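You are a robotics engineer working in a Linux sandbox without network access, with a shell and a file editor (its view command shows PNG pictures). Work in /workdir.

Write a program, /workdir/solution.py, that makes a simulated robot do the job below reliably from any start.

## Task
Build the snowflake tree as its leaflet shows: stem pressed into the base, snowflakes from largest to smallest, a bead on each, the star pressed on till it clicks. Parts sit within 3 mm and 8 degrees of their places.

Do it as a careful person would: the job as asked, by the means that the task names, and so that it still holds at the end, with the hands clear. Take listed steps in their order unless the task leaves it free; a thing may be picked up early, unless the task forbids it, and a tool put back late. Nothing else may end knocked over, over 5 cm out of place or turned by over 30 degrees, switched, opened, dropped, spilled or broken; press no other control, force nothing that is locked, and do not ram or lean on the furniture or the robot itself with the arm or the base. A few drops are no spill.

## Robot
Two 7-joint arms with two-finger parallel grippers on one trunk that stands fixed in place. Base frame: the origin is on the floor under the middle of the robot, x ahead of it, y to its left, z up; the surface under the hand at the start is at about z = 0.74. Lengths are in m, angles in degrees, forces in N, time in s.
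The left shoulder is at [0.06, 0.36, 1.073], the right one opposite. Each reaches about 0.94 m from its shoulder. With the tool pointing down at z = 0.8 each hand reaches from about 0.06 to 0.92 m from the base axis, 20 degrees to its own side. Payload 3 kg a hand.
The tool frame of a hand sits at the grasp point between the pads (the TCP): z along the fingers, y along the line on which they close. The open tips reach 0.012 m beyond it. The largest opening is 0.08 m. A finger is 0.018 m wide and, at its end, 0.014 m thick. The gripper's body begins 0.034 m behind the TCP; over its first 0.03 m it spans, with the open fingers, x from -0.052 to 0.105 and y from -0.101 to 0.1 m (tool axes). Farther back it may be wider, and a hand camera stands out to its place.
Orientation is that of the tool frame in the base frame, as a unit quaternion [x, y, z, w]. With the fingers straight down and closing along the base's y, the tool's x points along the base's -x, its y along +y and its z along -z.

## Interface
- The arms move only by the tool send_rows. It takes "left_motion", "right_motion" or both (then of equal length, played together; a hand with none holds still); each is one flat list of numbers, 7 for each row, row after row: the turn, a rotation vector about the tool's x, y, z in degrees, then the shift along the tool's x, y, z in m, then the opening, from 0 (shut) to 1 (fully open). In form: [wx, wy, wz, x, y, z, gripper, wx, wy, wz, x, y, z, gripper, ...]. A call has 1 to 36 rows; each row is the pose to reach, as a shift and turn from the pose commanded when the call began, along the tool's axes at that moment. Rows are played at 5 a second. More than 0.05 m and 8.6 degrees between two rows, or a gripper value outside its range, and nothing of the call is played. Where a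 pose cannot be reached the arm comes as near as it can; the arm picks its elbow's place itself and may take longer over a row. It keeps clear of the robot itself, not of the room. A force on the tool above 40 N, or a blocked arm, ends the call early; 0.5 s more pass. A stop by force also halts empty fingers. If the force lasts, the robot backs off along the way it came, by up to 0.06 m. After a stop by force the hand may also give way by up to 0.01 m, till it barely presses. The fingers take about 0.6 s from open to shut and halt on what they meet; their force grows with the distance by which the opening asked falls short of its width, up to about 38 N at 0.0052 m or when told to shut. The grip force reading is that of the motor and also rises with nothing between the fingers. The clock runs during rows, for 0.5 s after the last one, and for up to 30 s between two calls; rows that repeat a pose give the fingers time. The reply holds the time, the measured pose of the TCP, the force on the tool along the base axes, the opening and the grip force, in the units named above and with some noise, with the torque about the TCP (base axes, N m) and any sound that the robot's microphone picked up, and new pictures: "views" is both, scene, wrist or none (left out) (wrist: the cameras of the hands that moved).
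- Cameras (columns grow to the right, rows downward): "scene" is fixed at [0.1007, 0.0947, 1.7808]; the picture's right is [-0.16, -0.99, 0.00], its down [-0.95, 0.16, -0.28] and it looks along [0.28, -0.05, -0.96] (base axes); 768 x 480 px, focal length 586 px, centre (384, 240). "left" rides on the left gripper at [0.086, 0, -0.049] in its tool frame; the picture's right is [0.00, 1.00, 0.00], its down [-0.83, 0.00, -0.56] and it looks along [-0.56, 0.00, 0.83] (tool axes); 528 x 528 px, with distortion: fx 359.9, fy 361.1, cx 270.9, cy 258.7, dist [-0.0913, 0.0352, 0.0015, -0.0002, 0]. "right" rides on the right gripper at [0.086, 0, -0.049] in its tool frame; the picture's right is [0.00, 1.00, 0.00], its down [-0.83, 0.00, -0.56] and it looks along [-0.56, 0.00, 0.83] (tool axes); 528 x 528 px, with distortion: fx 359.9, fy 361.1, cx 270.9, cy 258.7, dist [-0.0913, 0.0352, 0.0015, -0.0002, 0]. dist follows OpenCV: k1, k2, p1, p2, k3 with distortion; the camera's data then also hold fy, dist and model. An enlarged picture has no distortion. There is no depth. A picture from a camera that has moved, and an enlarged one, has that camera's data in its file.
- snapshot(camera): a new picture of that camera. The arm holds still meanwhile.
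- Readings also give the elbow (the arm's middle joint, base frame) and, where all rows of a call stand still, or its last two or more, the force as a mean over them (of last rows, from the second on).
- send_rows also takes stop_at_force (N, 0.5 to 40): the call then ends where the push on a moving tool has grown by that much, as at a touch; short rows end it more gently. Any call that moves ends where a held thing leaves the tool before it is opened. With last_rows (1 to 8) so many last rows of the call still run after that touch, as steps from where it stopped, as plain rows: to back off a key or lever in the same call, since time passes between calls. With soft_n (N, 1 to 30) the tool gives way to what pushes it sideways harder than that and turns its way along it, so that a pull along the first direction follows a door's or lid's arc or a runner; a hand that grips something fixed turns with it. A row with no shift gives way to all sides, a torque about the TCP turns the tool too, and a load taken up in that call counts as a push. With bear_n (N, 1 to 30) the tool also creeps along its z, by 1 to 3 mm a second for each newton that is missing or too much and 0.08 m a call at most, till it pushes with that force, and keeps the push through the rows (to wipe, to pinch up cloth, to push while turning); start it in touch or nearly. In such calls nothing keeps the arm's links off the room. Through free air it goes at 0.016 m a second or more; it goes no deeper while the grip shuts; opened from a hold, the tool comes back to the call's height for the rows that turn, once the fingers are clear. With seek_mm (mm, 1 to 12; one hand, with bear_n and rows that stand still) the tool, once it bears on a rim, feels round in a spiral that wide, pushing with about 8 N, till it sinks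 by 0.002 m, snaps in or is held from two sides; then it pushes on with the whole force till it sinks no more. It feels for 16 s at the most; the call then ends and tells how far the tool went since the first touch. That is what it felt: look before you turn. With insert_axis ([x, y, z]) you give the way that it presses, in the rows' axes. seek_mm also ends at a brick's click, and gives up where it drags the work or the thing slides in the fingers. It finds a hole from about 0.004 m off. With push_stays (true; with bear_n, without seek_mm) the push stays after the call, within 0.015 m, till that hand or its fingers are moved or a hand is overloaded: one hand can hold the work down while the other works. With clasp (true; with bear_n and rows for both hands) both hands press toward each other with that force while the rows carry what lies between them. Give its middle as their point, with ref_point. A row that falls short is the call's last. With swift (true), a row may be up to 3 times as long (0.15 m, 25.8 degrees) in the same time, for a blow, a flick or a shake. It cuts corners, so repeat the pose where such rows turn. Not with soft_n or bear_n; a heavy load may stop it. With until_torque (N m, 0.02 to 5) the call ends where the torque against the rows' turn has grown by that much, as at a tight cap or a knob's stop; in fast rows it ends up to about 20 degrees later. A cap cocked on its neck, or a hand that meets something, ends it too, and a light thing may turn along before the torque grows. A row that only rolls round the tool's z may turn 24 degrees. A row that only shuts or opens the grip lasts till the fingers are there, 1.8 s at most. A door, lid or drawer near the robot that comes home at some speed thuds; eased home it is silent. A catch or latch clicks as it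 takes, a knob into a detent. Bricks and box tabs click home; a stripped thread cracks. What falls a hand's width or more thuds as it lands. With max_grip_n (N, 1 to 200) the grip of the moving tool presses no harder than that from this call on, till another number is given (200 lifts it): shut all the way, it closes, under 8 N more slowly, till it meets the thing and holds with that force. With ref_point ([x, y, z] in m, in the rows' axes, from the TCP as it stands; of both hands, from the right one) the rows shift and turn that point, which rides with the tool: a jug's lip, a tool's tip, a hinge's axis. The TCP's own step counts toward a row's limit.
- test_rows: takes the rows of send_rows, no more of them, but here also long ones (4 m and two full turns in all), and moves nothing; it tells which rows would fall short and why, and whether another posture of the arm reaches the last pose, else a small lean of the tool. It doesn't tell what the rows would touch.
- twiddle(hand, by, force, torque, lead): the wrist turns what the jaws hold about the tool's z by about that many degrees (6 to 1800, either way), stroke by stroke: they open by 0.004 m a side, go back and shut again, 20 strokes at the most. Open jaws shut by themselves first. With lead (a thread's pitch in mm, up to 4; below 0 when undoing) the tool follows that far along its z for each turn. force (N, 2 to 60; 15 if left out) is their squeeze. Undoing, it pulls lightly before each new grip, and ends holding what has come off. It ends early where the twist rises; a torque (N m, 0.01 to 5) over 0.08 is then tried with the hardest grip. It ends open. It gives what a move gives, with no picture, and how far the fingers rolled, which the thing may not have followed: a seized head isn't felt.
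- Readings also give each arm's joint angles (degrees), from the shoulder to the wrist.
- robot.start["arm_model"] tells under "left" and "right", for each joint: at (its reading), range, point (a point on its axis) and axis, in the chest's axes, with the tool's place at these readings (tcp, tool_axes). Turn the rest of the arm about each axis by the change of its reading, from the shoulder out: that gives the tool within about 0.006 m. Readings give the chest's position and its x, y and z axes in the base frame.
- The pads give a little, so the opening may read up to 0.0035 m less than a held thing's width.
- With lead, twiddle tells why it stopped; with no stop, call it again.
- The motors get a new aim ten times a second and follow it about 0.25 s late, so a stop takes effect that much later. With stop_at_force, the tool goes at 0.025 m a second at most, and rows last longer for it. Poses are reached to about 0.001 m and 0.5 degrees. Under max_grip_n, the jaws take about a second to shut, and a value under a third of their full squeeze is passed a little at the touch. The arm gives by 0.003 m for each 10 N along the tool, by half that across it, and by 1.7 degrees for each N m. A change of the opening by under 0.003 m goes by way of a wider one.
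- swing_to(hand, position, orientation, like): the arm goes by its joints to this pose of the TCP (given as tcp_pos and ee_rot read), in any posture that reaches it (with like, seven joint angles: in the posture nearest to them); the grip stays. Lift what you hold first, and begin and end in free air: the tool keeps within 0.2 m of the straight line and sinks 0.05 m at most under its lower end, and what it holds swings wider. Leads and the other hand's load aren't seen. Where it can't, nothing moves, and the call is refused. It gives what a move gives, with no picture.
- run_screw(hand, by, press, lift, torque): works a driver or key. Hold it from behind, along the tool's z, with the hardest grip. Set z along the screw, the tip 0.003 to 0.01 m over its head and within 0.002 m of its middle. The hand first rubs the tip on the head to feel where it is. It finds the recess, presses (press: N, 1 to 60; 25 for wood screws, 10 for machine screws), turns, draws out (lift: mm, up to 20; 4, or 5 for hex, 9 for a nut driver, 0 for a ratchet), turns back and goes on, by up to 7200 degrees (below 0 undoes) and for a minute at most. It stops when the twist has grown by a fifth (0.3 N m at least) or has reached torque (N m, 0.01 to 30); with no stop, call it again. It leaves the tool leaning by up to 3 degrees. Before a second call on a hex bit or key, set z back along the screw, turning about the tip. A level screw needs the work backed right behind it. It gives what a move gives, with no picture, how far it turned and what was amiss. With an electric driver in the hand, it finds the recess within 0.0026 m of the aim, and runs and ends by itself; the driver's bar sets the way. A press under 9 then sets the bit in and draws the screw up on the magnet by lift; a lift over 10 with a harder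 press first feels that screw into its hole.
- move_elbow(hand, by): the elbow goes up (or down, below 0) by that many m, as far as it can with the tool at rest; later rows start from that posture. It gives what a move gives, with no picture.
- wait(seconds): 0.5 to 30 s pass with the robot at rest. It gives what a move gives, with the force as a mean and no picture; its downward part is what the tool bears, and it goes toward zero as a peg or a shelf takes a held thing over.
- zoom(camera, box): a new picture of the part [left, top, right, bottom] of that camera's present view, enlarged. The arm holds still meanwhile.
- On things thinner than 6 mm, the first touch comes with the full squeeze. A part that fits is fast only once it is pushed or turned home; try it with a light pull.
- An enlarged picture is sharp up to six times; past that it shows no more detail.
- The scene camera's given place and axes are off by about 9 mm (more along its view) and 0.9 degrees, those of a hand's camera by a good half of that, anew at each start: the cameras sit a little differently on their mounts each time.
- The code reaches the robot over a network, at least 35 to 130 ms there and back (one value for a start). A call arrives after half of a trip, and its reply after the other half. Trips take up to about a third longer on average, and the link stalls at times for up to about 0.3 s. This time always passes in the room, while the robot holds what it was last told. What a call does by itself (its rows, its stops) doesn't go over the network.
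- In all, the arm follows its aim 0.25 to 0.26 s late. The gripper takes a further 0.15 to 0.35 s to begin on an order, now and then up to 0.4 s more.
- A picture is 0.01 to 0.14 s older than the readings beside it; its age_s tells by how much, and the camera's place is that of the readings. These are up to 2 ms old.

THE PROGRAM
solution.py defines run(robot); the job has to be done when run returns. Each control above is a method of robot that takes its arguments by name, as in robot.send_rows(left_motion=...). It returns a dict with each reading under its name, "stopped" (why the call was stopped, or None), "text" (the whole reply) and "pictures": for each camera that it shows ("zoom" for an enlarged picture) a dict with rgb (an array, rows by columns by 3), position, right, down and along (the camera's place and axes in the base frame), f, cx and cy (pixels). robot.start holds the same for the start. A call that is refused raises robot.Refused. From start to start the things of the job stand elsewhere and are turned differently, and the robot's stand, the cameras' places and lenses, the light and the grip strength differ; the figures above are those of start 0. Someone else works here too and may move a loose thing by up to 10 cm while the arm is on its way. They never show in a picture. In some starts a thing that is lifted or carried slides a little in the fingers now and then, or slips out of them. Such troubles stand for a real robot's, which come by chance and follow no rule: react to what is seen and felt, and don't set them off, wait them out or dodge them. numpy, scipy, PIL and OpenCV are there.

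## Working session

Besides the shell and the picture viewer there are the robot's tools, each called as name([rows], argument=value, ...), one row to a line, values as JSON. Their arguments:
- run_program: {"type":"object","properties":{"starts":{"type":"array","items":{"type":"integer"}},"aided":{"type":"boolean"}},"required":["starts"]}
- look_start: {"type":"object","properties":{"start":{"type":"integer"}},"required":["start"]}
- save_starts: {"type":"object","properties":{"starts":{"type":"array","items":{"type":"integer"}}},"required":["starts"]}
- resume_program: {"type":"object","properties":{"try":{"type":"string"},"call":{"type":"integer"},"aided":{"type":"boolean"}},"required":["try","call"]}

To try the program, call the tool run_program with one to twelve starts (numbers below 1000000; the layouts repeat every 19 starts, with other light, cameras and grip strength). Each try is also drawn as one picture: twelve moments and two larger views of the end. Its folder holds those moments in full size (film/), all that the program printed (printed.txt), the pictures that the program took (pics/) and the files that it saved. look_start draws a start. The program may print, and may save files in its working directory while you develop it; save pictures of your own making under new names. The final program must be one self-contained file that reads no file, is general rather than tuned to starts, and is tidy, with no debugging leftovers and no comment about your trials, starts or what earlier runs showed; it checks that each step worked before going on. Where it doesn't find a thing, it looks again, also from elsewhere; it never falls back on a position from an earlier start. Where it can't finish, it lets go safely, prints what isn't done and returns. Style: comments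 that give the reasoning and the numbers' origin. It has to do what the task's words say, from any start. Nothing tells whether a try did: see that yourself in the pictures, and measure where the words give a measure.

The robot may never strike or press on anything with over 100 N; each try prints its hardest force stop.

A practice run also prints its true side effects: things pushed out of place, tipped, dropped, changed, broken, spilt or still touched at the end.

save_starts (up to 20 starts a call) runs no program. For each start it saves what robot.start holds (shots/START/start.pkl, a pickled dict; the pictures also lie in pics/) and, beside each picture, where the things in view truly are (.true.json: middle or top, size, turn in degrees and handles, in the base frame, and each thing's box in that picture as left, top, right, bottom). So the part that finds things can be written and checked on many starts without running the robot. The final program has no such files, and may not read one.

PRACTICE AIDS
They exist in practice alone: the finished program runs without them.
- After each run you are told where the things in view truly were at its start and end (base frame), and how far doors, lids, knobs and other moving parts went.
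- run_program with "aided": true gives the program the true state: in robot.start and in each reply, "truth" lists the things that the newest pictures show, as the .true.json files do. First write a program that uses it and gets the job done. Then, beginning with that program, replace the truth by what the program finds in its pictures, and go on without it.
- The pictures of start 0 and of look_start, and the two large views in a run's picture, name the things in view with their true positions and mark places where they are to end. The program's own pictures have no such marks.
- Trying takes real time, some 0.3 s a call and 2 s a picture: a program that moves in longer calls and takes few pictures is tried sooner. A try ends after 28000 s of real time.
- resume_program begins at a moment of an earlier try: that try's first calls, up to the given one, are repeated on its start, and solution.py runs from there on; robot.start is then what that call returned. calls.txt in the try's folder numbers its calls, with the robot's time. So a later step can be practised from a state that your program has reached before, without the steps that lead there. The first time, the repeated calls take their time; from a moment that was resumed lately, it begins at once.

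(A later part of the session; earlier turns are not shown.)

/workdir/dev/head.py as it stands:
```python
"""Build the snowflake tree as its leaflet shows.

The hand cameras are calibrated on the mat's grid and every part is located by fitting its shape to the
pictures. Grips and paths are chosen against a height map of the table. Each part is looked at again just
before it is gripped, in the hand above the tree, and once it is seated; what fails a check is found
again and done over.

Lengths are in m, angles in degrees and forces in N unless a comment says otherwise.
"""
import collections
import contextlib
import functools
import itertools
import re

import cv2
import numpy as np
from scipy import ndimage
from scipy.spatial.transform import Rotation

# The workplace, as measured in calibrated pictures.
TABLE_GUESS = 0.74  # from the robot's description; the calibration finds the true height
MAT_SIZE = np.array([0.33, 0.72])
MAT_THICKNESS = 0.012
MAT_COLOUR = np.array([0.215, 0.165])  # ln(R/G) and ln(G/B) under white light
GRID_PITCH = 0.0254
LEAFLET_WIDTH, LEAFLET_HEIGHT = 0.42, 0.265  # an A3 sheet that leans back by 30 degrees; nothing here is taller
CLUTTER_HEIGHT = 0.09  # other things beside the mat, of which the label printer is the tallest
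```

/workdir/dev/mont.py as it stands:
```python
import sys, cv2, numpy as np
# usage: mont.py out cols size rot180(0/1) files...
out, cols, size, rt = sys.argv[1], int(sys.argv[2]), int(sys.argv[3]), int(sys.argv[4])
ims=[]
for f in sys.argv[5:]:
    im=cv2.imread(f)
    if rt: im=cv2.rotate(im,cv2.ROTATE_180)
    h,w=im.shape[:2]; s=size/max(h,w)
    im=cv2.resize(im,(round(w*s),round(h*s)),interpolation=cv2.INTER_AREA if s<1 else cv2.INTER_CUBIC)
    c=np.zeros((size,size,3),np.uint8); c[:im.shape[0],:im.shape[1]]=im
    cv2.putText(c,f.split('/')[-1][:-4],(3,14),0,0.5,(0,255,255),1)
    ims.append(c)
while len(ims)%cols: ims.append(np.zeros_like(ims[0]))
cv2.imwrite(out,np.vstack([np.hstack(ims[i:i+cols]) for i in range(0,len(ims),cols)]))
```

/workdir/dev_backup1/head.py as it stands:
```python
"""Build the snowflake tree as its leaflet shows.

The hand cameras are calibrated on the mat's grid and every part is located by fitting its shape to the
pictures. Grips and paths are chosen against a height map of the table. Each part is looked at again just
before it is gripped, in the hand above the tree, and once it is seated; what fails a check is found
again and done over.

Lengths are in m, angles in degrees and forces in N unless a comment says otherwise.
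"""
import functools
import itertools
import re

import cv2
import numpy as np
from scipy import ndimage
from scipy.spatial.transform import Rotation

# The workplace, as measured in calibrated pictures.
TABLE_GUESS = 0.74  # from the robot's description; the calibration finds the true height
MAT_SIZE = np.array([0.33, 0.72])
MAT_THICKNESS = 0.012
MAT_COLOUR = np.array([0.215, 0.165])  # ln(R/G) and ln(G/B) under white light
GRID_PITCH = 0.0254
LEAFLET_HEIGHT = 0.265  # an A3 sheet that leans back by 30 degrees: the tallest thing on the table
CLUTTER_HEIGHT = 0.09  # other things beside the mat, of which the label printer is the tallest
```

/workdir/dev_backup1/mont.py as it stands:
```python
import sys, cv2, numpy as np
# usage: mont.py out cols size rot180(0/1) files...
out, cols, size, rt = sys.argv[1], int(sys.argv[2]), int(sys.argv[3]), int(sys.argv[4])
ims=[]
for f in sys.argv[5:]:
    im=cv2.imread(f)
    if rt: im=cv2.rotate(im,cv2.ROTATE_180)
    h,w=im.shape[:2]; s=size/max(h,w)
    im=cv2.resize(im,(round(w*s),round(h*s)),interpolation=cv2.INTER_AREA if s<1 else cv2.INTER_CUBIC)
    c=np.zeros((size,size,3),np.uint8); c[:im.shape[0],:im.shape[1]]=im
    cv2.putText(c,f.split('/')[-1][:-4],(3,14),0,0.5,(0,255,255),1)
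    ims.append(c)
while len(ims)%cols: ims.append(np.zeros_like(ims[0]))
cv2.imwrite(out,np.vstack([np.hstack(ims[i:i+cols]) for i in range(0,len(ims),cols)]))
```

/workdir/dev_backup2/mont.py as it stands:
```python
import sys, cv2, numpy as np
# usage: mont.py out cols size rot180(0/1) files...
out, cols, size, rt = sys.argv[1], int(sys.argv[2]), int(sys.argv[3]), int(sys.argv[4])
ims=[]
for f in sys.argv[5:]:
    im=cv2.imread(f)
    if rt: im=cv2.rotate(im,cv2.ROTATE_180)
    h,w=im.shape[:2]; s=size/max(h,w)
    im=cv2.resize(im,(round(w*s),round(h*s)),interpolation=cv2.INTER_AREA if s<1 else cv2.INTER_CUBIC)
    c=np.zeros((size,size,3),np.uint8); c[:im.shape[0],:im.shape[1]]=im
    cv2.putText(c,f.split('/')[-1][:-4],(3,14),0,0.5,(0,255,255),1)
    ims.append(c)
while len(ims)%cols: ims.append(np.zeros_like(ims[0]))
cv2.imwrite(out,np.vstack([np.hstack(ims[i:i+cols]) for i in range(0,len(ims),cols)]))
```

```bash
cd /workdir; tail -32 runs/018_start7/log.txt | grep -v "elbow" | cut -c1-150 | head -22; echo; grep "found bead\|set_aside\|NONE" runs/018_start9/log.txt | cut -c1-150;  tail -14 runs/018_start9/log.txt | cut -c1-250
```

```text
[341 643s]     test_rows right {} None None None None right hand would fall short: row 5, 6, 7, 8 (row 5: joint 2, 7 at its end (1 is at the shoulder)
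[342 643s]   choose bead right [ 0.471 -0.216  0.755] head 2 tilt 0 cost 13.5 fall 0.008 cpu 6.7
[342 643s] pick ['bead 5']
[343 652s]   travel right [ 0.471 -0.216  0.795] head 2 tilt 0 J [  16   17    3  148   -4   15 -160] model roll -117 bend 15
[345 653s]   fit093 inspect bead q 0.66 d [-0.1  0.  -0. ] 0.9 deg tilt 56.1 ERR [-2.   0.4 -2.1] yaw -0.0 truetilt 54
[349 660s]   fit094 is_still_there bead q 0.00 d [0. 0. 0.] 0.0 deg tilt 56.1 ERR [-2.   0.4 -2.1] yaw -0.0 truetilt 54
[351 662s]     test_rows right {} None None None None right hand would fall short: row 5, 6, 7, 8 (row 5: joint 2, 7 at its end (1 is at the shoulder)
[352 662s]   choose bead right [ 0.471 -0.216  0.755] head 3 tilt 0 cost 13.6 fall 0.008 cpu 7.0
[352 662s] pick ['bead 5']
[353 671s]   travel right [ 0.471 -0.216  0.795] head 3 tilt 0 J [  14   17    4  148   -5   15 -160] model roll -119 bend 15
[355 672s]   fit095 inspect bead q 0.65 d [-0.  -0.1 -0.2] 2.7 deg tilt 55.4 ERR [-2.   0.4 -2.3] yaw 0.0 truetilt 54
[358 679s]   fit096 is_still_there bead q 0.00 d [0. 0. 0.] 0.0 deg tilt 55.4 ERR [-2.   0.4 -2.3] yaw -0.0 truetilt 54
[360 680s]     test_rows right {} None None None None right hand would fall short: row 4, 5, 6, 7, 8, 9 (row 4: joint 7 at its end (1 is at the should
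[361 680s]   choose bead right [ 0.471 -0.216  0.755] head 3 tilt 0 cost 13.5 fall 0.008 cpu 6.9
[361 680s] pick ['bead 5']
[362 689s]   travel right [ 0.471 -0.216  0.795] head 3 tilt 0 J [  15   17    4  148   -4   15 -160] model roll -118 bend 15
[364 690s]   fit097 inspect bead q 0.66 d [-0.1 -0.1  0.1] 2.6 deg tilt 55.4 ERR [-2.1  0.3 -2.2] yaw -0.0 truetilt 54
[368 698s]   fit098 is_still_there bead q 0.00 d [0. 0. 0.] 0.0 deg tilt 55.4 ERR [-2.1  0.3 -2.2] yaw 0.0 truetilt 54
[370 699s]     test_rows right {} None None None None right hand would fall short: row 4, 5, 6, 7, 8, 9 (row 4: joint 7 at its end (1 is at the should
[371 699s]   choose bead right [ 0.471 -0.216  0.755] head 2 tilt 0 cost 13.4 fall 0.008 cpu 7.3
[371 699s] pick ['bead 5']
[372 708s]   travel right [ 0.471 -0.216  0.795] head 2 tilt 0 J [  14   17    4  148   -5   15 -158] model roll -117 bend 14

[54 89s]   found bead [ 0.8099 -0.0005  0.7599] tilt 11 ERR [-0.1  0.5  0.9] yaw -0.0 truetilt 0
[54 89s]   found bead [ 0.4522 -0.3058  0.7468] tilt 0 ERR [ 1.2 -0.8 -0.2] yaw -0.0 truetilt 180
[54 89s]   found bead [ 0.4693 -0.2542  0.7468] tilt 0 ERR [ 1.3 -0.2 -0.2] yaw -0.0 truetilt 0
[54 89s]   found bead [ 0.5891 -0.0328  0.7588] tilt 0 ERR [ 1.1  0.2 -0.2] yaw -0.0 truetilt 0
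[54 89s]   found bead [ 0.7629 -0.1563  0.7588] tilt 0 ERR [ 0.9  0.7 -0.2] yaw -0.0 truetilt 0
[54 89s]   found bead [ 0.6284 -0.2685  0.7588] tilt 0 ERR [ 1.4  0.5 -0.2] yaw 0.0 truetilt 0
[54 89s]   found bead [ 0.8252 -0.1384  0.752 ] tilt 67 ERR [-0.8  0.6  1. ] yaw 0.0 truetilt 55
[54 89s] set_aside ['stem']
[62 136s] set_aside ['stem']
[62 136s]   choose NONE cpu 0.8
[425 735s]   choose NONE cpu 0.6
[425 735s] set_aside ['bead 7']
[425 735s]   choose NONE cpu 0.6
[415 724s]   fit120 inspect_tree stem q 0.76 d [ 0.5  0.5 -0.5] 0.1 deg tilt 0.5 ERR [ 1.   0.4 -1.7] yaw 0.0 truetilt 1
[415 724s]   tree True [ 0.6909 -0.0797] sway [ 1.9 -0.2]
[419 727s]   fit121 inspect_load flake q 1.00 d [ 0.  -0.  -0.2] 0.3 deg tilt 0.6 ERR [ 0.2 -0.1 -0.9] yaw -0.4 truetilt 1
[419 727s]   bring [ 0.681 -0.061  0.919] head -59 tilt 1 fall 0.000 cpu 0.5
[421 730s]   fit122 inspect_load flake q 1.00 d [-0.3  0.1 -0. ] 0.2 deg tilt 0.3 ERR [ 0.2 -0.  -0.9] yaw 0.1 truetilt 0
[425 735s]   fit123 check_seat flake q 0.77 d [-1.3  0.  -0.7] 1.0 deg tilt 0.5 ERR [ 1.1  0.1 -0.4] yaw 0.5 truetilt 0
[425 735s]   check_seat True cpu 0.3
[425 735s]   fit124 inspect_tree stem q 0.74 d [-0.2 -0.2 -0.4] 0.4 deg tilt 0.2 ERR [ 1.   0.  -1.5] yaw 0.0 truetilt 0
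[425 735s]   tree True [ 0.6909 -0.0797] sway [ 0.5 -0.3]
[425 735s]   choose NONE cpu 0.6
[425 735s] set_aside ['bead 7']
[425 735s]   choose NONE cpu 0.6
[427 742s]   travel right [ 0.446 -0.432  1.106] head -125 tilt 38 J [-20 -34  -5 151  41  60 -99] model roll -55 bend 63
[427 742s] end cpu 109
```

```bash
cd /workdir; python dev/mont.py /tmp/a.png 3 450 0 runs/018_start7/f09[34].jpg runs/018_start7/f079.jpg; grep -n "fit079\|fit080\|fit081" runs/018_start7/log.txt | cut -c1-140; sed -n 42,50p runs/018_start9/log.txt | cut -c1-200; grep -n "NONE" -B3 -A3 runs/018_start9/log.txt | head -8 | cut -c1-200; grep "found bead" runs/018_start14/log.txt | tail -2
```

```text
219:[286 540s]   fit079 inspect flake q 0.99 d [ 0.1 -1.4  0.3] 0.2 deg tilt 0.2 ERR [-0.2 -0.8 -0.1] yaw 0.2 truetilt 0
220:[292 548s]   fit080 is_still_there flake q 0.95 d [-0.2  0.   0.2] 0.1 deg tilt 0.1 ERR [-0.4 -0.7 -0.2] yaw 0.2 truetilt 0
224:[297 557s]   fit081 inspect_load flake q 0.98 d [-0.4  0.1  0.9] 0.3 deg tilt 0.3 ERR [-0.2 -1.4  0.1] yaw 0.5 truetilt 0
[54 89s]   found flake [0.6415 0.0702 0.7653] tilt 0 ERR [ 1.5  0.2 -0.7] yaw 0.1 truetilt 0
[54 89s] set_aside ['stem']
[56 126s]   travel left [0.433 0.425 1.11 ] head 117 tilt 42 J [ -15  -34  -12  150   39   67 -105] model roll 64 bend 71
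[57 126s]   choose bead right [ 0.828 -0.138  0.762] head -175 tilt 8 cost 17.8 fall 0.006 cpu 2.5
[57 126s] pick ['stem']
[58 128s]     move_elbow
[60 134s]   travel right [ 0.828 -0.138  0.802] head -175 tilt 8 J [18 64 -3 59  2 49 11] model roll 57 bend 49
[62 136s]   fit003 inspect bead q 0.48 d [ 2.7 -0.5 -3.6] 71.4 deg tilt 124.5 ERR [ 2.   0.1 -2.6] yaw 0.0 truetilt 55
[62 136s] set_aside ['stem']
48-[60 134s]   travel right [ 0.828 -0.138  0.802] head -175 tilt 8 J [18 64 -3 59  2 49 11] model roll 57 bend 49
49-[62 136s]   fit003 inspect bead q 0.48 d [ 2.7 -0.5 -3.6] 71.4 deg tilt 124.5 ERR [ 2.   0.1 -2.6] yaw 0.0 truetilt 55
50-[62 136s] set_aside ['stem']
51:[62 136s]   choose NONE cpu 0.8
52-[63 136s]   choose stem right [ 0.651 -0.229  0.919] head 135 tilt 0 cost 0.2 fall 0.000 cpu 0.3
53-[63 136s] pick ['stem']
54-[64 143s]   travel right [ 0.651 -0.229  0.964] head 135 tilt 0 J [ 27  17 -15 113   5  51  54] model roll 103 bend 51
--
[56 92s]   found bead [0.324  0.069  0.7469] tilt 0 ERR [-0.   1.  -0.1] yaw 0.0 truetilt 0
[302 562s]   found bead [ 0.4948 -0.0752  0.7589] tilt 0 ERR [-0.2 -0.2 -0.1] yaw 0.0 truetilt 0
```

View /tmp/a.png

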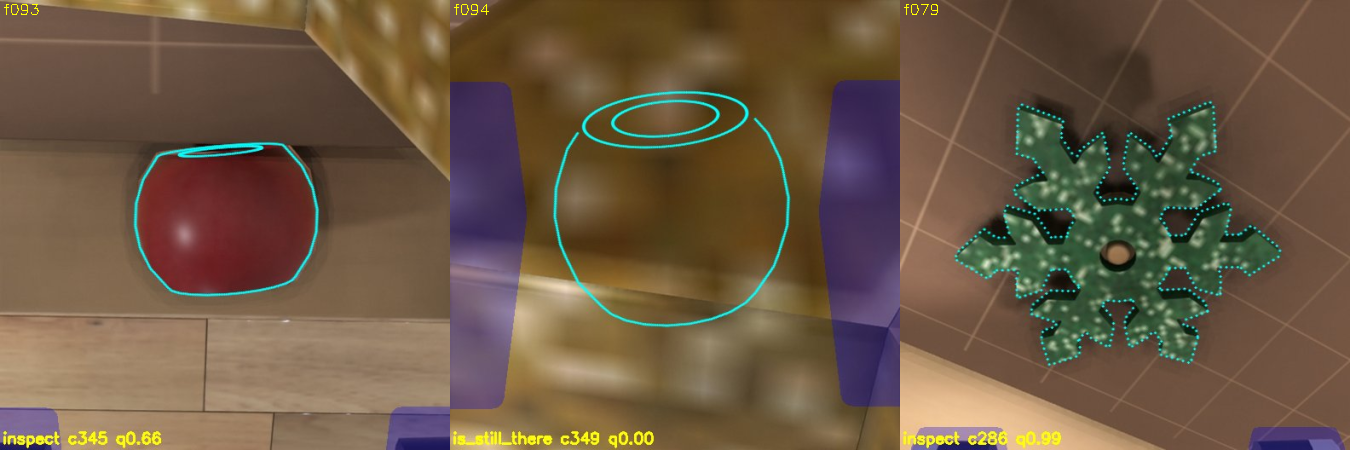

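```bash
cd /workdir; grep -v "travel\|elbow\|MISSING\|test_rows" runs/018_start10/log.txt | sed -n '/FAULT/,$p' | cut -c1-175 | head -42
```

```text
[71 149s] FAULT over stem
[75 156s] MISHAP in press_home it slipped out of the fingers
[77 159s] look_round ['stem']
[96 191s]   fit008 check_seat stem q 0.00 d [0. 0. 0.] 0.0 deg tilt 0.0 ERR [76.5 60.5 77. ] yaw -0.0 truetilt 102
[96 191s]   check_seat False cpu 0.2
[96 191s]   found stem [0.5696 0.0004 0.7797] tilt 98 ERR [-5.6 -5.  -4.6] yaw -0.0 truetilt 102
[97 191s]   choose stem left [ 0.497 -0.054  0.77 ] head 37 tilt 30 cost 10.6 fall 0.000 cpu 1.5
[97 191s] pick ['stem']
[101 201s]   fit009 inspect stem q 0.77 d [ 1.8  3.5 -0.6] 7.3 deg tilt 104.6 ERR [ -1.4  -1.5 -14.4] yaw -0.0 truetilt 102
[105 216s]     swing_to
[106 216s]   choose stem right [ 0.505 -0.049  0.768] head -142 tilt 15 cost 22.9 fall 0.000 cpu 0.8
[106 216s] pick ['stem']
[110 223s]   fit010 inspect stem q 0.78 d [ 1.8  3.8 -2.6] 9.1 deg tilt 95.6 ERR [-0.9  0.4 -4.9] yaw -0.0 truetilt 102
[111 223s]   choose stem right [ 0.503 -0.048  0.771] head -141 tilt 0 cost 10.2 fall 0.000 cpu 2.1
[111 223s] pick ['stem']
[114 229s]   fit011 inspect stem q 0.81 d [ 1.2  0.3 -4.1] 0.5 deg tilt 95.5 ERR [ 0.2  1.  -8.9] yaw 0.0 truetilt 102
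[115 229s]   choose stem right [ 0.504 -0.048  0.767] head -141 tilt 0 cost 10.2 fall 0.000 cpu 2.0
[115 229s] pick ['stem']
[118 234s]   fit012 inspect stem q 0.85 d [-0.4  0.8 -0.7] 0.6 deg tilt 96.1 ERR [ -0.1   1.7 -10.4] yaw 0.0 truetilt 102
[123 242s]   fit013 is_still_there stem q 0.77 d [ 0.4  0.3 -0. ] 0.5 deg tilt 96.5 ERR [  0.5   1.9 -10.9] yaw 0.0 truetilt 102
[124 244s]     send_rows right {'stop_at_force': 3} [0.5044, -0.0471, 0.7645] [0.5, -0.4, 0.5] 0.0171 stopped in row 4 (right hand): the force on the tool changed by as much a
[125 245s]     send_rows right {'stop_at_force': 3} [0.5046, -0.0471, 0.7644] [0.5, 0.3, 0.7] 0.0171 stopped in row 3 (right hand): the force on the tool changed by as much as
[128 249s] press_home ['stem']
[131 257s]   fit014 inspect_load stem q 0.32 d [4.1 1.8 0.3] 2.4 deg tilt 2.5 ERR [-3.4  9.4  0.2] yaw -0.0 truetilt 6
[131 257s] MISHAP in bring it cannot be made out in the fingers
[131 257s] MISHAP in press_home it cannot be made out in the fingers
[131 257s] put_down ['stem']
[135 272s]     send_rows right {'stop_at_force': 3} [0.5052, -0.0479, 0.7642] [0.1, -0.1, 1.5] 0.0055 stopped in row 2 (right hand): the force on the tool changed by as much a
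[139 277s] look_round ['stem']
[151 295s]   found stem [0.5728 0.0028 0.7885] tilt 103 ERR [-0.9 -1.6 -2.8] yaw 0.0 truetilt 102
[154 309s]   choose stem left [ 0.503 -0.052  0.771] head 38 tilt 17 cost 11.1 fall 0.000 cpu 1.6
[154 309s] pick ['stem']
[159 320s]   fit015 inspect stem q 0.83 d [ 2.   0.  -0.7] 1.6 deg tilt 101.4 ERR [ 0.4 -1.3 -1.6] yaw -0.0 truetilt 102
[163 327s]   fit016 is_still_there stem q 0.48 d [-0.1 -0.4 -0.1] 0.9 deg tilt 102.1 ERR [ 0.1 -1.1 -2.6] yaw 0.0 truetilt 102
[165 330s] press_home ['stem']
[169 338s]   fit017 inspect_load stem q 0.88 d [ 2.7  1.  -0.7] 2.4 deg tilt 2.5 ERR [-0.7 -2.2 -0.2] yaw -0.0 truetilt 1
[169 338s]   fit018 inspect_tree base q 0.00 d [0. 0. 0.] 0.0 deg tilt 0.0 
[169 338s]   tree False [0.5905 0.0195] sway [0. 0.]
[170 339s] find_tree_again ['stem']
[170 339s] look_round ['stem']
[189 372s]   fit019 find_tree_again base q 0.96 d [-0.  -0.3  0.1] 0.6 deg tilt 0.0 
[189 372s]   fit020 find_tree_again base q 0.00 d [0. 0. 0.] 0.0 deg tilt 0.0 
```

```bash
cd /workdir; grep -v "travel\|elbow\|MISSING\|test_rows\|look_round" runs/018_start4/log.txt | sed -n '/FAULT/,$p' | cut -c1-175 | head -36
```

```text
[70 149s] FAULT lift stem
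[75 156s]   fit005 inspect_load stem q 0.87 d [-5.4  1.8 -9. ] 2.3 deg tilt 1.2 ERR [-6.2  2.9 13.9] yaw 0.0 truetilt 0
[75 156s]   fit006 inspect_tree base q 1.00 d [0.5 0.  0.1] 0.0 deg tilt 0.0 
[75 156s]   tree True [0.6401 0.0201] sway [0. 0.]
[79 160s]   fit007 inspect_load stem q 0.85 d [-2.7  0.7 -5.1] 0.9 deg tilt 0.7 ERR [-7.   3.9  9.4] yaw 0.0 truetilt 3
[83 163s]   fit008 inspect_load stem q 0.85 d [ 2.9 -0.3 -2.9] 1.6 deg tilt 1.6 ERR [-7.2  3.   7.1] yaw -0.0 truetilt 2
[87 166s]   fit009 inspect_load stem q 0.87 d [ 5.9 -2.5 -1.8] 2.4 deg tilt 2.0 ERR [-6.1  3.5  5.4] yaw -0.0 truetilt 2
[91 169s]   fit010 inspect_load stem q 0.87 d [ 5.7 -2.9 -1.2] 1.7 deg tilt 2.0 ERR [-5.2  2.9  3.9] yaw 0.0 truetilt 1
[91 169s] MISHAP in bring it does not stay put in the fingers
[91 169s] MISHAP in press_home it does not stay put in the fingers
[91 169s] put_down ['stem']
[94 175s]     send_rows right {'stop_at_force': 3} [0.6022, -0.1295, 0.9658] [0.1, -0.8, -2.0] 0.0052 stopped in row 2 (right hand): the force on the tool changed by as much a
[96 178s]     send_rows right {'stop_at_force': 3} [0.6026, -0.1297, 0.9656] [0.2, 0.0, -1.6] 0.0052 stopped in row 2 (right hand): the force on the tool changed by as much as
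[111 198s]   found stem [ 0.6089 -0.133   0.7747] tilt 1 ERR [ -1.9  -1.1 -15.8] yaw -0.0 truetilt 1
[112 198s]   choose stem right [ 0.605 -0.131  0.927] head 180 tilt 0 cost 0.2 fall 0.000 cpu 0.7
[112 198s] pick ['stem']
[116 210s]   fit011 inspect stem q 0.66 d [-0.1 -0.2 -0. ] 4.5 deg tilt 3.2 ERR [  3.7  -0.2 -15.9] yaw 0.0 truetilt 1
[122 219s]   fit012 is_still_there stem q 0.70 d [1.8 0.1 0.1] 0.6 deg tilt 3.7 ERR [  6.2  -0.2 -15.9] yaw -0.0 truetilt 1
[124 223s] press_home ['stem']
[126 226s]   fit013 inspect_load stem q 0.81 d [3.3 1.  5. ] 0.6 deg tilt 0.6 ERR [  8.   -0.4 -10.6] yaw 0.0 truetilt 2
[126 226s]   fit014 inspect_tree base q 0.09 d [-0.9  1.8  0. ] 0.0 deg tilt 0.0 
[126 226s]   tree False [0.6401 0.0201] sway [0. 0.]
[127 227s] find_tree_again ['stem']
[146 261s]   fit015 find_tree_again base q 0.00 d [0. 0. 0.] 0.0 deg tilt 0.0 
[146 261s] MISHAP in find_tree_again the tree is not found again
[146 261s] MISHAP in bring the tree is not found again
[146 261s] MISHAP in press_home the tree is not found again
[146 261s] put_down ['stem']
[150 278s]     swing_to
[154 291s]     send_rows right {'stop_at_force': 3} [0.6164, -0.1307, 0.9321] [-0.7, 0.1, -0.6] 0.0063 stopped in row 19 (right hand): the force on the tool changed by as much
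[156 294s]     send_rows right {'stop_at_force': 3} [0.6154, -0.1299, 0.931] [0.1, -0.5, -0.4] 0.0063 stopped in row 3 (right hand): the force on the tool changed by as much a
[211 427s]     swing_to
[265 541s]   found stem [ 0.5004 -0.208   0.8118] tilt 12 ERR [-34.9 -65.8  25.6] yaw 0.0 truetilt 17
[266 541s]   choose stem right [ 0.485 -0.235  0.961] head -150 tilt 0 cost 1.2 fall 0.000 cpu 1.3
[266 541s] pick ['stem']
[270 559s]   fit016 inspect stem q 0.00 d [0. 0. 0.] 0.0 deg tilt 12.0 ERR [-34.9 -65.8  25.6] yaw 0.0 truetilt 17
```

```bash
cd /workdir; ls; ls dev; wc -l dev/head.py dev/p?_*.py dev/debug.py dev/exp.py; cat dev/build.sh
```

```text
dev
dev_backup1
dev_backup2
pics
runs
shots
solution.py
start0
worlds
build.sh
chroma.py
colors.py
debug.py
e1.py
e2.py
e3.py
e4.py
e5.py
e6.py
e7.py
e8.py
ed.py
exp.py
head.py
lib0.py
lib1.py
mont.py
off.py
off2.py
p1_pictures.py
p2_calib.py
p3_shapes.py
p4_world.py
p5_arm.py
p6_plan.py
p7_scout.py
p8_job.py
qs.py
t1.py
t10.py
t11.py
t12.py
t13.py
t14.py
t15.py
t16.py
t17.py
t18.py
t19.py
t2.py
t20.py
t21.py
t22.py
t3.py
t4.py
t5.py
t6.py
t7.py
t8.py
t9.py
yaws.py
    30 dev/head.py
   194 dev/p1_pictures.py
    87 dev/p2_calib.py
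   229 dev/p3_shapes.py
   235 dev/p4_world.py
   262 dev/p5_arm.py
   113 dev/p6_plan.py
   241 dev/p7_scout.py
   401 dev/p8_job.py
    96 dev/debug.py
    32 dev/exp.py
  1920 total
#!/bin/bash
cd /workdir
cat dev/head.py dev/p[1-9]_*.py > solution.py
[ "$1" = final ] || cat dev/debug.py >> solution.py
[ "$1" = exp ] && cat dev/exp.py >> solution.py
python -c "import ast;ast.parse(open('/workdir/solution.py').read())" && wc -l solution.py
```

```bash
cd /workdir; cat dev/head.py dev/p1_pictures.py dev/p2_calib.py
```

```text
"""Build the snowflake tree as its leaflet shows.

The hand cameras are calibrated on the mat's grid and every part is located by fitting its shape to the
pictures. Grips and paths are chosen against a height map of the table. Each part is looked at again just
before it is gripped, in the hand above the tree, and once it is seated; what fails a check is found
again and done over.

Lengths are in m, angles in degrees and forces in N unless a comment says otherwise.
"""
import collections
import contextlib
import functools
import itertools
import re

import cv2
import numpy as np
from scipy import ndimage
from scipy.spatial.transform import Rotation

# The workplace, as measured in calibrated pictures.
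TABLE_GUESS = 0.74  # from the robot's description; the calibration finds the true height
MAT_SIZE = np.array([0.33, 0.72])
MAT_THICKNESS = 0.012
MAT_COLOUR = np.array([0.215, 0.165])  # ln(R/G) and ln(G/B) under white light
GRID_PITCH = 0.0254
LEAFLET_WIDTH, LEAFLET_HEIGHT = 0.42, 0.265  # an A3 sheet that leans back by 30 degrees; nothing here is taller
CLUTTER_HEIGHT = 0.09  # other things beside the mat, of which the label printer is the tallest


# ------------------------------------------------------------------ poses and pictures
# A pose is a 4x4 matrix in the base frame.

UP = np.array([0.0, 0.0, 1.0])


def pose(turn=np.eye(3), place=(0, 0, 0)):
    result = np.eye(4)
    result[:3, :3], result[:3, 3] = turn, place
    return result


def turn_about(axis, degrees):
    return turn_by(np.eye(3)["xyz".index(axis)] * np.radians(degrees))


def turn_by(vector):
    return cv2.Rodrigues(np.asarray(vector, float))[0]


def cross(a, b):
    """As numpy's, which is many times slower on single vectors."""
    return np.array([a[1] * b[2] - a[2] * b[1], a[2] * b[0] - a[0] * b[2], a[0] * b[1] - a[1] * b[0]])


def turn_between(start, end):
    """The least turn that takes the unit vector `start` to `end`."""
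    normal = cross(start, end)
    size = np.linalg.norm(normal)
    return turn_by(normal / max(size, 1e-9) * np.arctan2(size, start @ end))


def apply(transform, points):
    return np.asarray(points, float) @ transform[:3, :3].T + transform[:3, 3]


def shifted(transform, by):
    return pose(transform[:3, :3], transform[:3, 3] + by)


def unit(vector):
    return vector / np.maximum(np.linalg.norm(vector, axis=-1, keepdims=True), 1e-12)


def angle_between(first, second):
    return np.degrees(np.arccos(np.clip(first @ second, -1, 1)))


def bearing(vector):
    return np.degrees(np.arctan2(vector[1], vector[0]))


def towards(degrees):
    return turn_about("z", degrees)[:, 0]


def wrapped(degrees, period=360):
    return (degrees + period / 2) % period - period / 2


def apart(first, second):
    """Distance of two points as seen from above."""
    return float(np.hypot(first[0] - second[0], first[1] - second[1]))


def difference(first, second):
    """Distance and angle between two poses."""
    cosine = (np.trace(first[:3, :3].T @ second[:3, :3]) - 1) / 2
    return np.linalg.norm(first[:3, 3] - second[:3, 3]), np.degrees(np.arccos(np.clip(cosine, -1, 1)))


def hand_turn(heading, lean=0.0):
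    """Fingers down and the camera toward `heading`; `lean` swings the fingers toward the camera's side."""
    return turn_about("z", heading) @ turn_about("y", -lean) @ turn_about("x", 180)


def sample(image, pixels, how=cv2.INTER_LINEAR):
    """The image's values at an array of (column, row) places."""
    flat = np.asarray(pixels, np.float32).reshape(-1, 2)
    grid = np.resize(flat, (len(flat) // 1024 + 1, 1024, 2))  # remap takes no side longer than 32767
    values = cv2.remap(image, grid, None, how, borderMode=cv2.BORDER_REPLICATE)
    return values.reshape(-1, *image.shape[2:])[:len(flat)].reshape(np.shape(pixels)[:-1] + image.shape[2:])


def ramp(values, zero, one):
    return np.clip((values - zero) / (one - zero), 0, 1).astype(np.float32)


def disc(radius):
    return cv2.getStructuringElement(cv2.MORPH_ELLIPSE, (2 * radius + 1, 2 * radius + 1))


def largest_patch(mask):
    labels, count = ndimage.label(mask)
    return labels == 1 + np.argmax(np.bincount(labels.ravel())[1:]) if count else mask


class Lens:
    """What is learnt about one camera during the run: its true seat on its mount, and its colour cast."""

    def __init__(self):
        self.seat = np.eye(4)
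        self.doubt = 0.007  # how far off a thing near the camera may seem
        self.cast = np.zeros(2)


class View:
    """A picture without distortion, in colour ratios that shade and exposure leave alone.

    warm = ln(R/G) and yellow = ln(G/B) are 0 on white. The mat reads MAT_COLOUR, the table about
    (0.14, 0.24) and the stem (0.22, 0.38); beads are over 0.5 in warm, green is under -0.15 and gold
    is over 0.5 in yellow.
    """

    def __init__(self, picture, lens):
        self.lens = lens
        axes = Rotation.from_matrix(np.column_stack([picture["right"], picture["down"], picture["along"]]))
        self.given = pose(axes.as_matrix(), picture["position"])
        self.focal = np.array([picture["f"], picture.get("fy", picture["f"])], float)
        self.centre = np.array([picture["cx"], picture["cy"]], float) - 0.5
        rgb = np.asarray(picture["rgb"], np.float32)
        if "dist" in picture:
            matrix = np.array([[self.focal[0], 0, self.centre[0]], [0, self.focal[1], self.centre[1]], [0, 0, 1]])
            rgb = cv2.undistort(rgb, matrix, np.asarray(picture["dist"], float))
        self.size = np.array(rgb.shape[1::-1])
        self.light = np.log(rgb.mean(axis=2) + 4)
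        self.logs = np.log(cv2.GaussianBlur(rgb, (0, 0), 0.7) + 4)  # the 4 keeps the grain of dark pixels down
        self.hidden = np.zeros(self.light.shape, np.uint8)  # where a hand is in the way
        self.scores = {}

    @property
    def ratios(self):
        return self.logs[..., :2] - self.logs[..., 1:]

    @property
    def frame(self):
        return self.given @ self.lens.seat

    @property
    def eye(self):
        return self.frame[:3, 3]

    def project(self, points):
        frame = self.frame
        local = (points - frame[:3, 3]) @ frame[:3, :3]
        return local[..., :2] / np.maximum(local[..., 2:], 0.005) * self.focal + self.centre

    def rays(self, pixels):
        flat = (np.asarray(pixels, float) - self.centre) / self.focal
        return np.concatenate([flat, np.ones(flat.shape[:-1] + (1,))], axis=-1) @ self.frame[:3, :3].T

    def at_height(self, pixels, height):
        """Where the rays through these pixels meet the level plane at that height."""
        rays = self.rays(pixels)
        return self.eye + rays * ((height - self.eye[2]) / np.minimum(rays[..., 2:], -1e-3))

    def pixels_per_metre(self, point):
        return self.focal[0] / max((np.asarray(point) - self.eye) @ self.frame[:3, 2], 0.005)

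    def shows(self, pixels, border=2):
        """Which of these pixels lie in the picture and not behind a hand."""
        inside = np.all((pixels >= border) & (pixels <= self.size - 1 - border), axis=-1)
        return inside & (sample(self.hidden, pixels, cv2.INTER_NEAREST) == 0)

    def learn_cast(self):
        """Take the camera's colour cast from the mat: the commonest colour that is near enough to the mat's."""
        off = cv2.GaussianBlur(self.ratios, (0, 0), 2)[self.hidden == 0] - MAT_COLOUR
        off = off[(abs(off).max(axis=1) < 0.15) & (self.light[self.hidden == 0] < np.median(self.light))]
        counts, warm, yellow = np.histogram2d(*off.T, bins=60, range=[(-0.15, 0.15)] * 2)
        row, column = np.unravel_index(np.argmax(ndimage.gaussian_filter(counts, 1)), counts.shape)
        self.lens.cast = np.array([warm[row:row + 2].mean(), yellow[column:column + 2].mean()])
        self.scores.clear()

    def score(self, colour):
        """How well each pixel matches that colour, from 0 to 1; 0.5 lies about midway to what surrounds it."""
        if colour not in self.scores:
            ratios = cv2.GaussianBlur(self.ratios, (0, 0), 1.5) if colour in ("mat", "table") else self.ratios
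            warm, yellow = np.moveaxis(ratios - self.lens.cast, -1, 0)
            self.scores[colour] = COLOURS[colour](warm, yellow)
        return self.scores[colour]


COLOURS = {
    "mat": lambda warm, yellow: ramp(np.hypot(warm - MAT_COLOUR[0], yellow - MAT_COLOUR[1]), 0.09, 0.02),
    "table": lambda warm, yellow: ramp(np.hypot(warm - 0.14, yellow - 0.25), 0.10, 0.04),
    "white": lambda warm, yellow: ramp(np.hypot(warm, yellow), 0.20, 0.04),
    "tinted": lambda warm, yellow: ramp(np.hypot(warm, yellow), 0.04, 0.30),
    "green": lambda warm, yellow: ramp(warm, 0.10, -0.14),
    "red": lambda warm, yellow: ramp(warm - yellow, 0.10, 0.45),
    "wood": lambda warm, yellow: ramp(yellow, 0.23, 0.36),
    "gold": lambda warm, yellow: ramp(yellow - warm, 0.10, 0.32),
}


# ------------------------------------------------------------------ camera calibration
# A hand camera sits about 5 mm and half a degree off its given place, more along its view, and the holes
# allow under 3 mm. The mat's inch grid serves as the calibration target.

def improve(misses, values, weights, expected, doubt):
    """One Gauss-Newton step on the weighted misses, with a normal prior (expected, doubt) on the values."""
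    now = misses(values)
    slopes = np.column_stack([(misses(values + nudge) - now) / 1e-5 for nudge in np.eye(len(values)) * 1e-5])
    stiffness = slopes.T @ (slopes * weights[:, None]) + np.diag(doubt ** -2.0)
    return values - np.linalg.solve(stiffness, slopes.T @ (weights * now) + (values - expected) / doubt ** 2)


def grid_marks(view, most=900):
    """Pixels on the mat's thin bright grid lines, and the direction of the line at each."""
    def slope(rows, columns):
        return ndimage.gaussian_filter(view.light, 1.1, order=(rows, columns))

    xx, xy, yy = slope(0, 2), slope(1, 1), slope(2, 0)
    spread = np.hypot((xx - yy) / 2, xy)
    sharp, blunt = (xx + yy) / 2 - spread, (xx + yy) / 2 + spread
    line = np.arctan2(xy, (xx - yy) / 2) / 2
    across = np.stack([-np.sin(line), np.cos(line)], axis=-1)
    offset = -(slope(0, 1) * across[..., 0] + slope(1, 0) * across[..., 1]) / np.minimum(sharp, -1e-6)
    on_mat = cv2.erode(largest_patch(view.score("mat") > 0.5).astype(np.uint8), disc(5)) > 0
    rows, columns = np.nonzero(on_mat & (abs(offset) < 0.6) & (sharp < -0.004) & (abs(blunt) < -0.4 * sharp))
    # Of the stronger half, which is clear of the grain, take marks evenly from the whole picture.
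    strong = np.nonzero(sharp[rows, columns] <= np.median(sharp[rows, columns]))[0] if len(rows) else rows
    chosen = strong[::len(strong) // most + 1]
    rows, columns = rows[chosen], columns[chosen]
    across = across[rows, columns]
    pixels = np.column_stack([columns, rows]) + across * offset[rows, columns, None]
    return pixels, across[:, ::-1] * [1, -1]


def calibrate(views, lens):
    """Set the seat of the views' camera. Returns the mat's height and turn, and the share of marks that fit.

    The values are the seat's turn and shift, and the mat's height, turn and grid phase. Views are added
    one by one, so that each starts within half a square of where the earlier ones put the lines.
    """
    batch = []

    def places(values):
        """For each view and family of lines, how far across the grid its marks lie."""
        lens.seat = pose(turn_by(values[:3]), values[3:6])
        return [((view.at_height(pixels, values[6]) - middle) @ turn_by(UP * values[7]))[:, axis] - values[8 + axis]
                for view, pixels, axis in batch]

    def wave(place):
        return np.exp(2j * np.pi * place / GRID_PITCH).mean()

    def phase(place):
        return np.angle(wave(place)) / (2 * np.pi) * GRID_PITCH

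    expected = np.array([0, 0, 0, 0, 0, 0, TABLE_GUESS + MAT_THICKNESS, 0, 0, 0])
    doubt = np.array([0.006, 0.006, 0.006, 0.004, 0.004, 0.012, 0.005, 10, 10, 10])
    values = expected.copy()
    lens.seat = np.eye(4)
    for view in views:
        pixels, along = grid_marks(view)
        points = view.at_height(pixels, values[6])
        steps = view.at_height(pixels + along, values[6]) - points
        directions = np.arctan2(steps[:, 1], steps[:, 0])
        turn = values[7] if batch else np.angle(np.exp(4j * directions).sum()) / 4
        families = [pixels[abs(np.cos(directions - turn)) < 0.23], pixels[abs(np.sin(directions - turn)) < 0.23]]
        if min(map(len, families)) < 50:
            continue
        batch += [(view, families[0], 0), (view, families[1], 1)]
        if len(batch) == 2:
            # The seat's error along the view scales the grid by up to a tenth: search it, with the mat's turn.
            middle = points.mean(axis=0)
            trials = [expected + [0, 0, 0, 0, 0, back, 0, turn + more, 0, 0]
                      for back in np.arange(-0.04, 0.041, 0.004) for more in np.arange(-0.03, 0.031, 0.01)]
            values = max(trials, key=lambda trial: sum(abs(wave(place)) for place in places(trial)))
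            values[8:] = [phase(place) for place in places(values)]
        for reach in (0.004, 0.003, 0.002, 0.001, 0.0007, 0.0007):
            now = places(values)
            strays = np.concatenate([wrapped(place - phase(place), GRID_PITCH) for place in now])
            lines = np.concatenate([np.round((place - phase(place)) / GRID_PITCH) * GRID_PITCH for place in now])
            weights = 0.002 ** -2 / (1 + (strays / reach) ** 2) ** 2
            values = improve(lambda trial: np.concatenate(places(trial)) - lines, values, weights, expected, doubt)
    if len(batch) < 8:
        return expected[6], 0.0, 0.0
    share = min(np.mean(abs(wrapped(place, GRID_PITCH)) < 0.0008) for place in places(values))
    return values[6], np.degrees(values[7]), share
```

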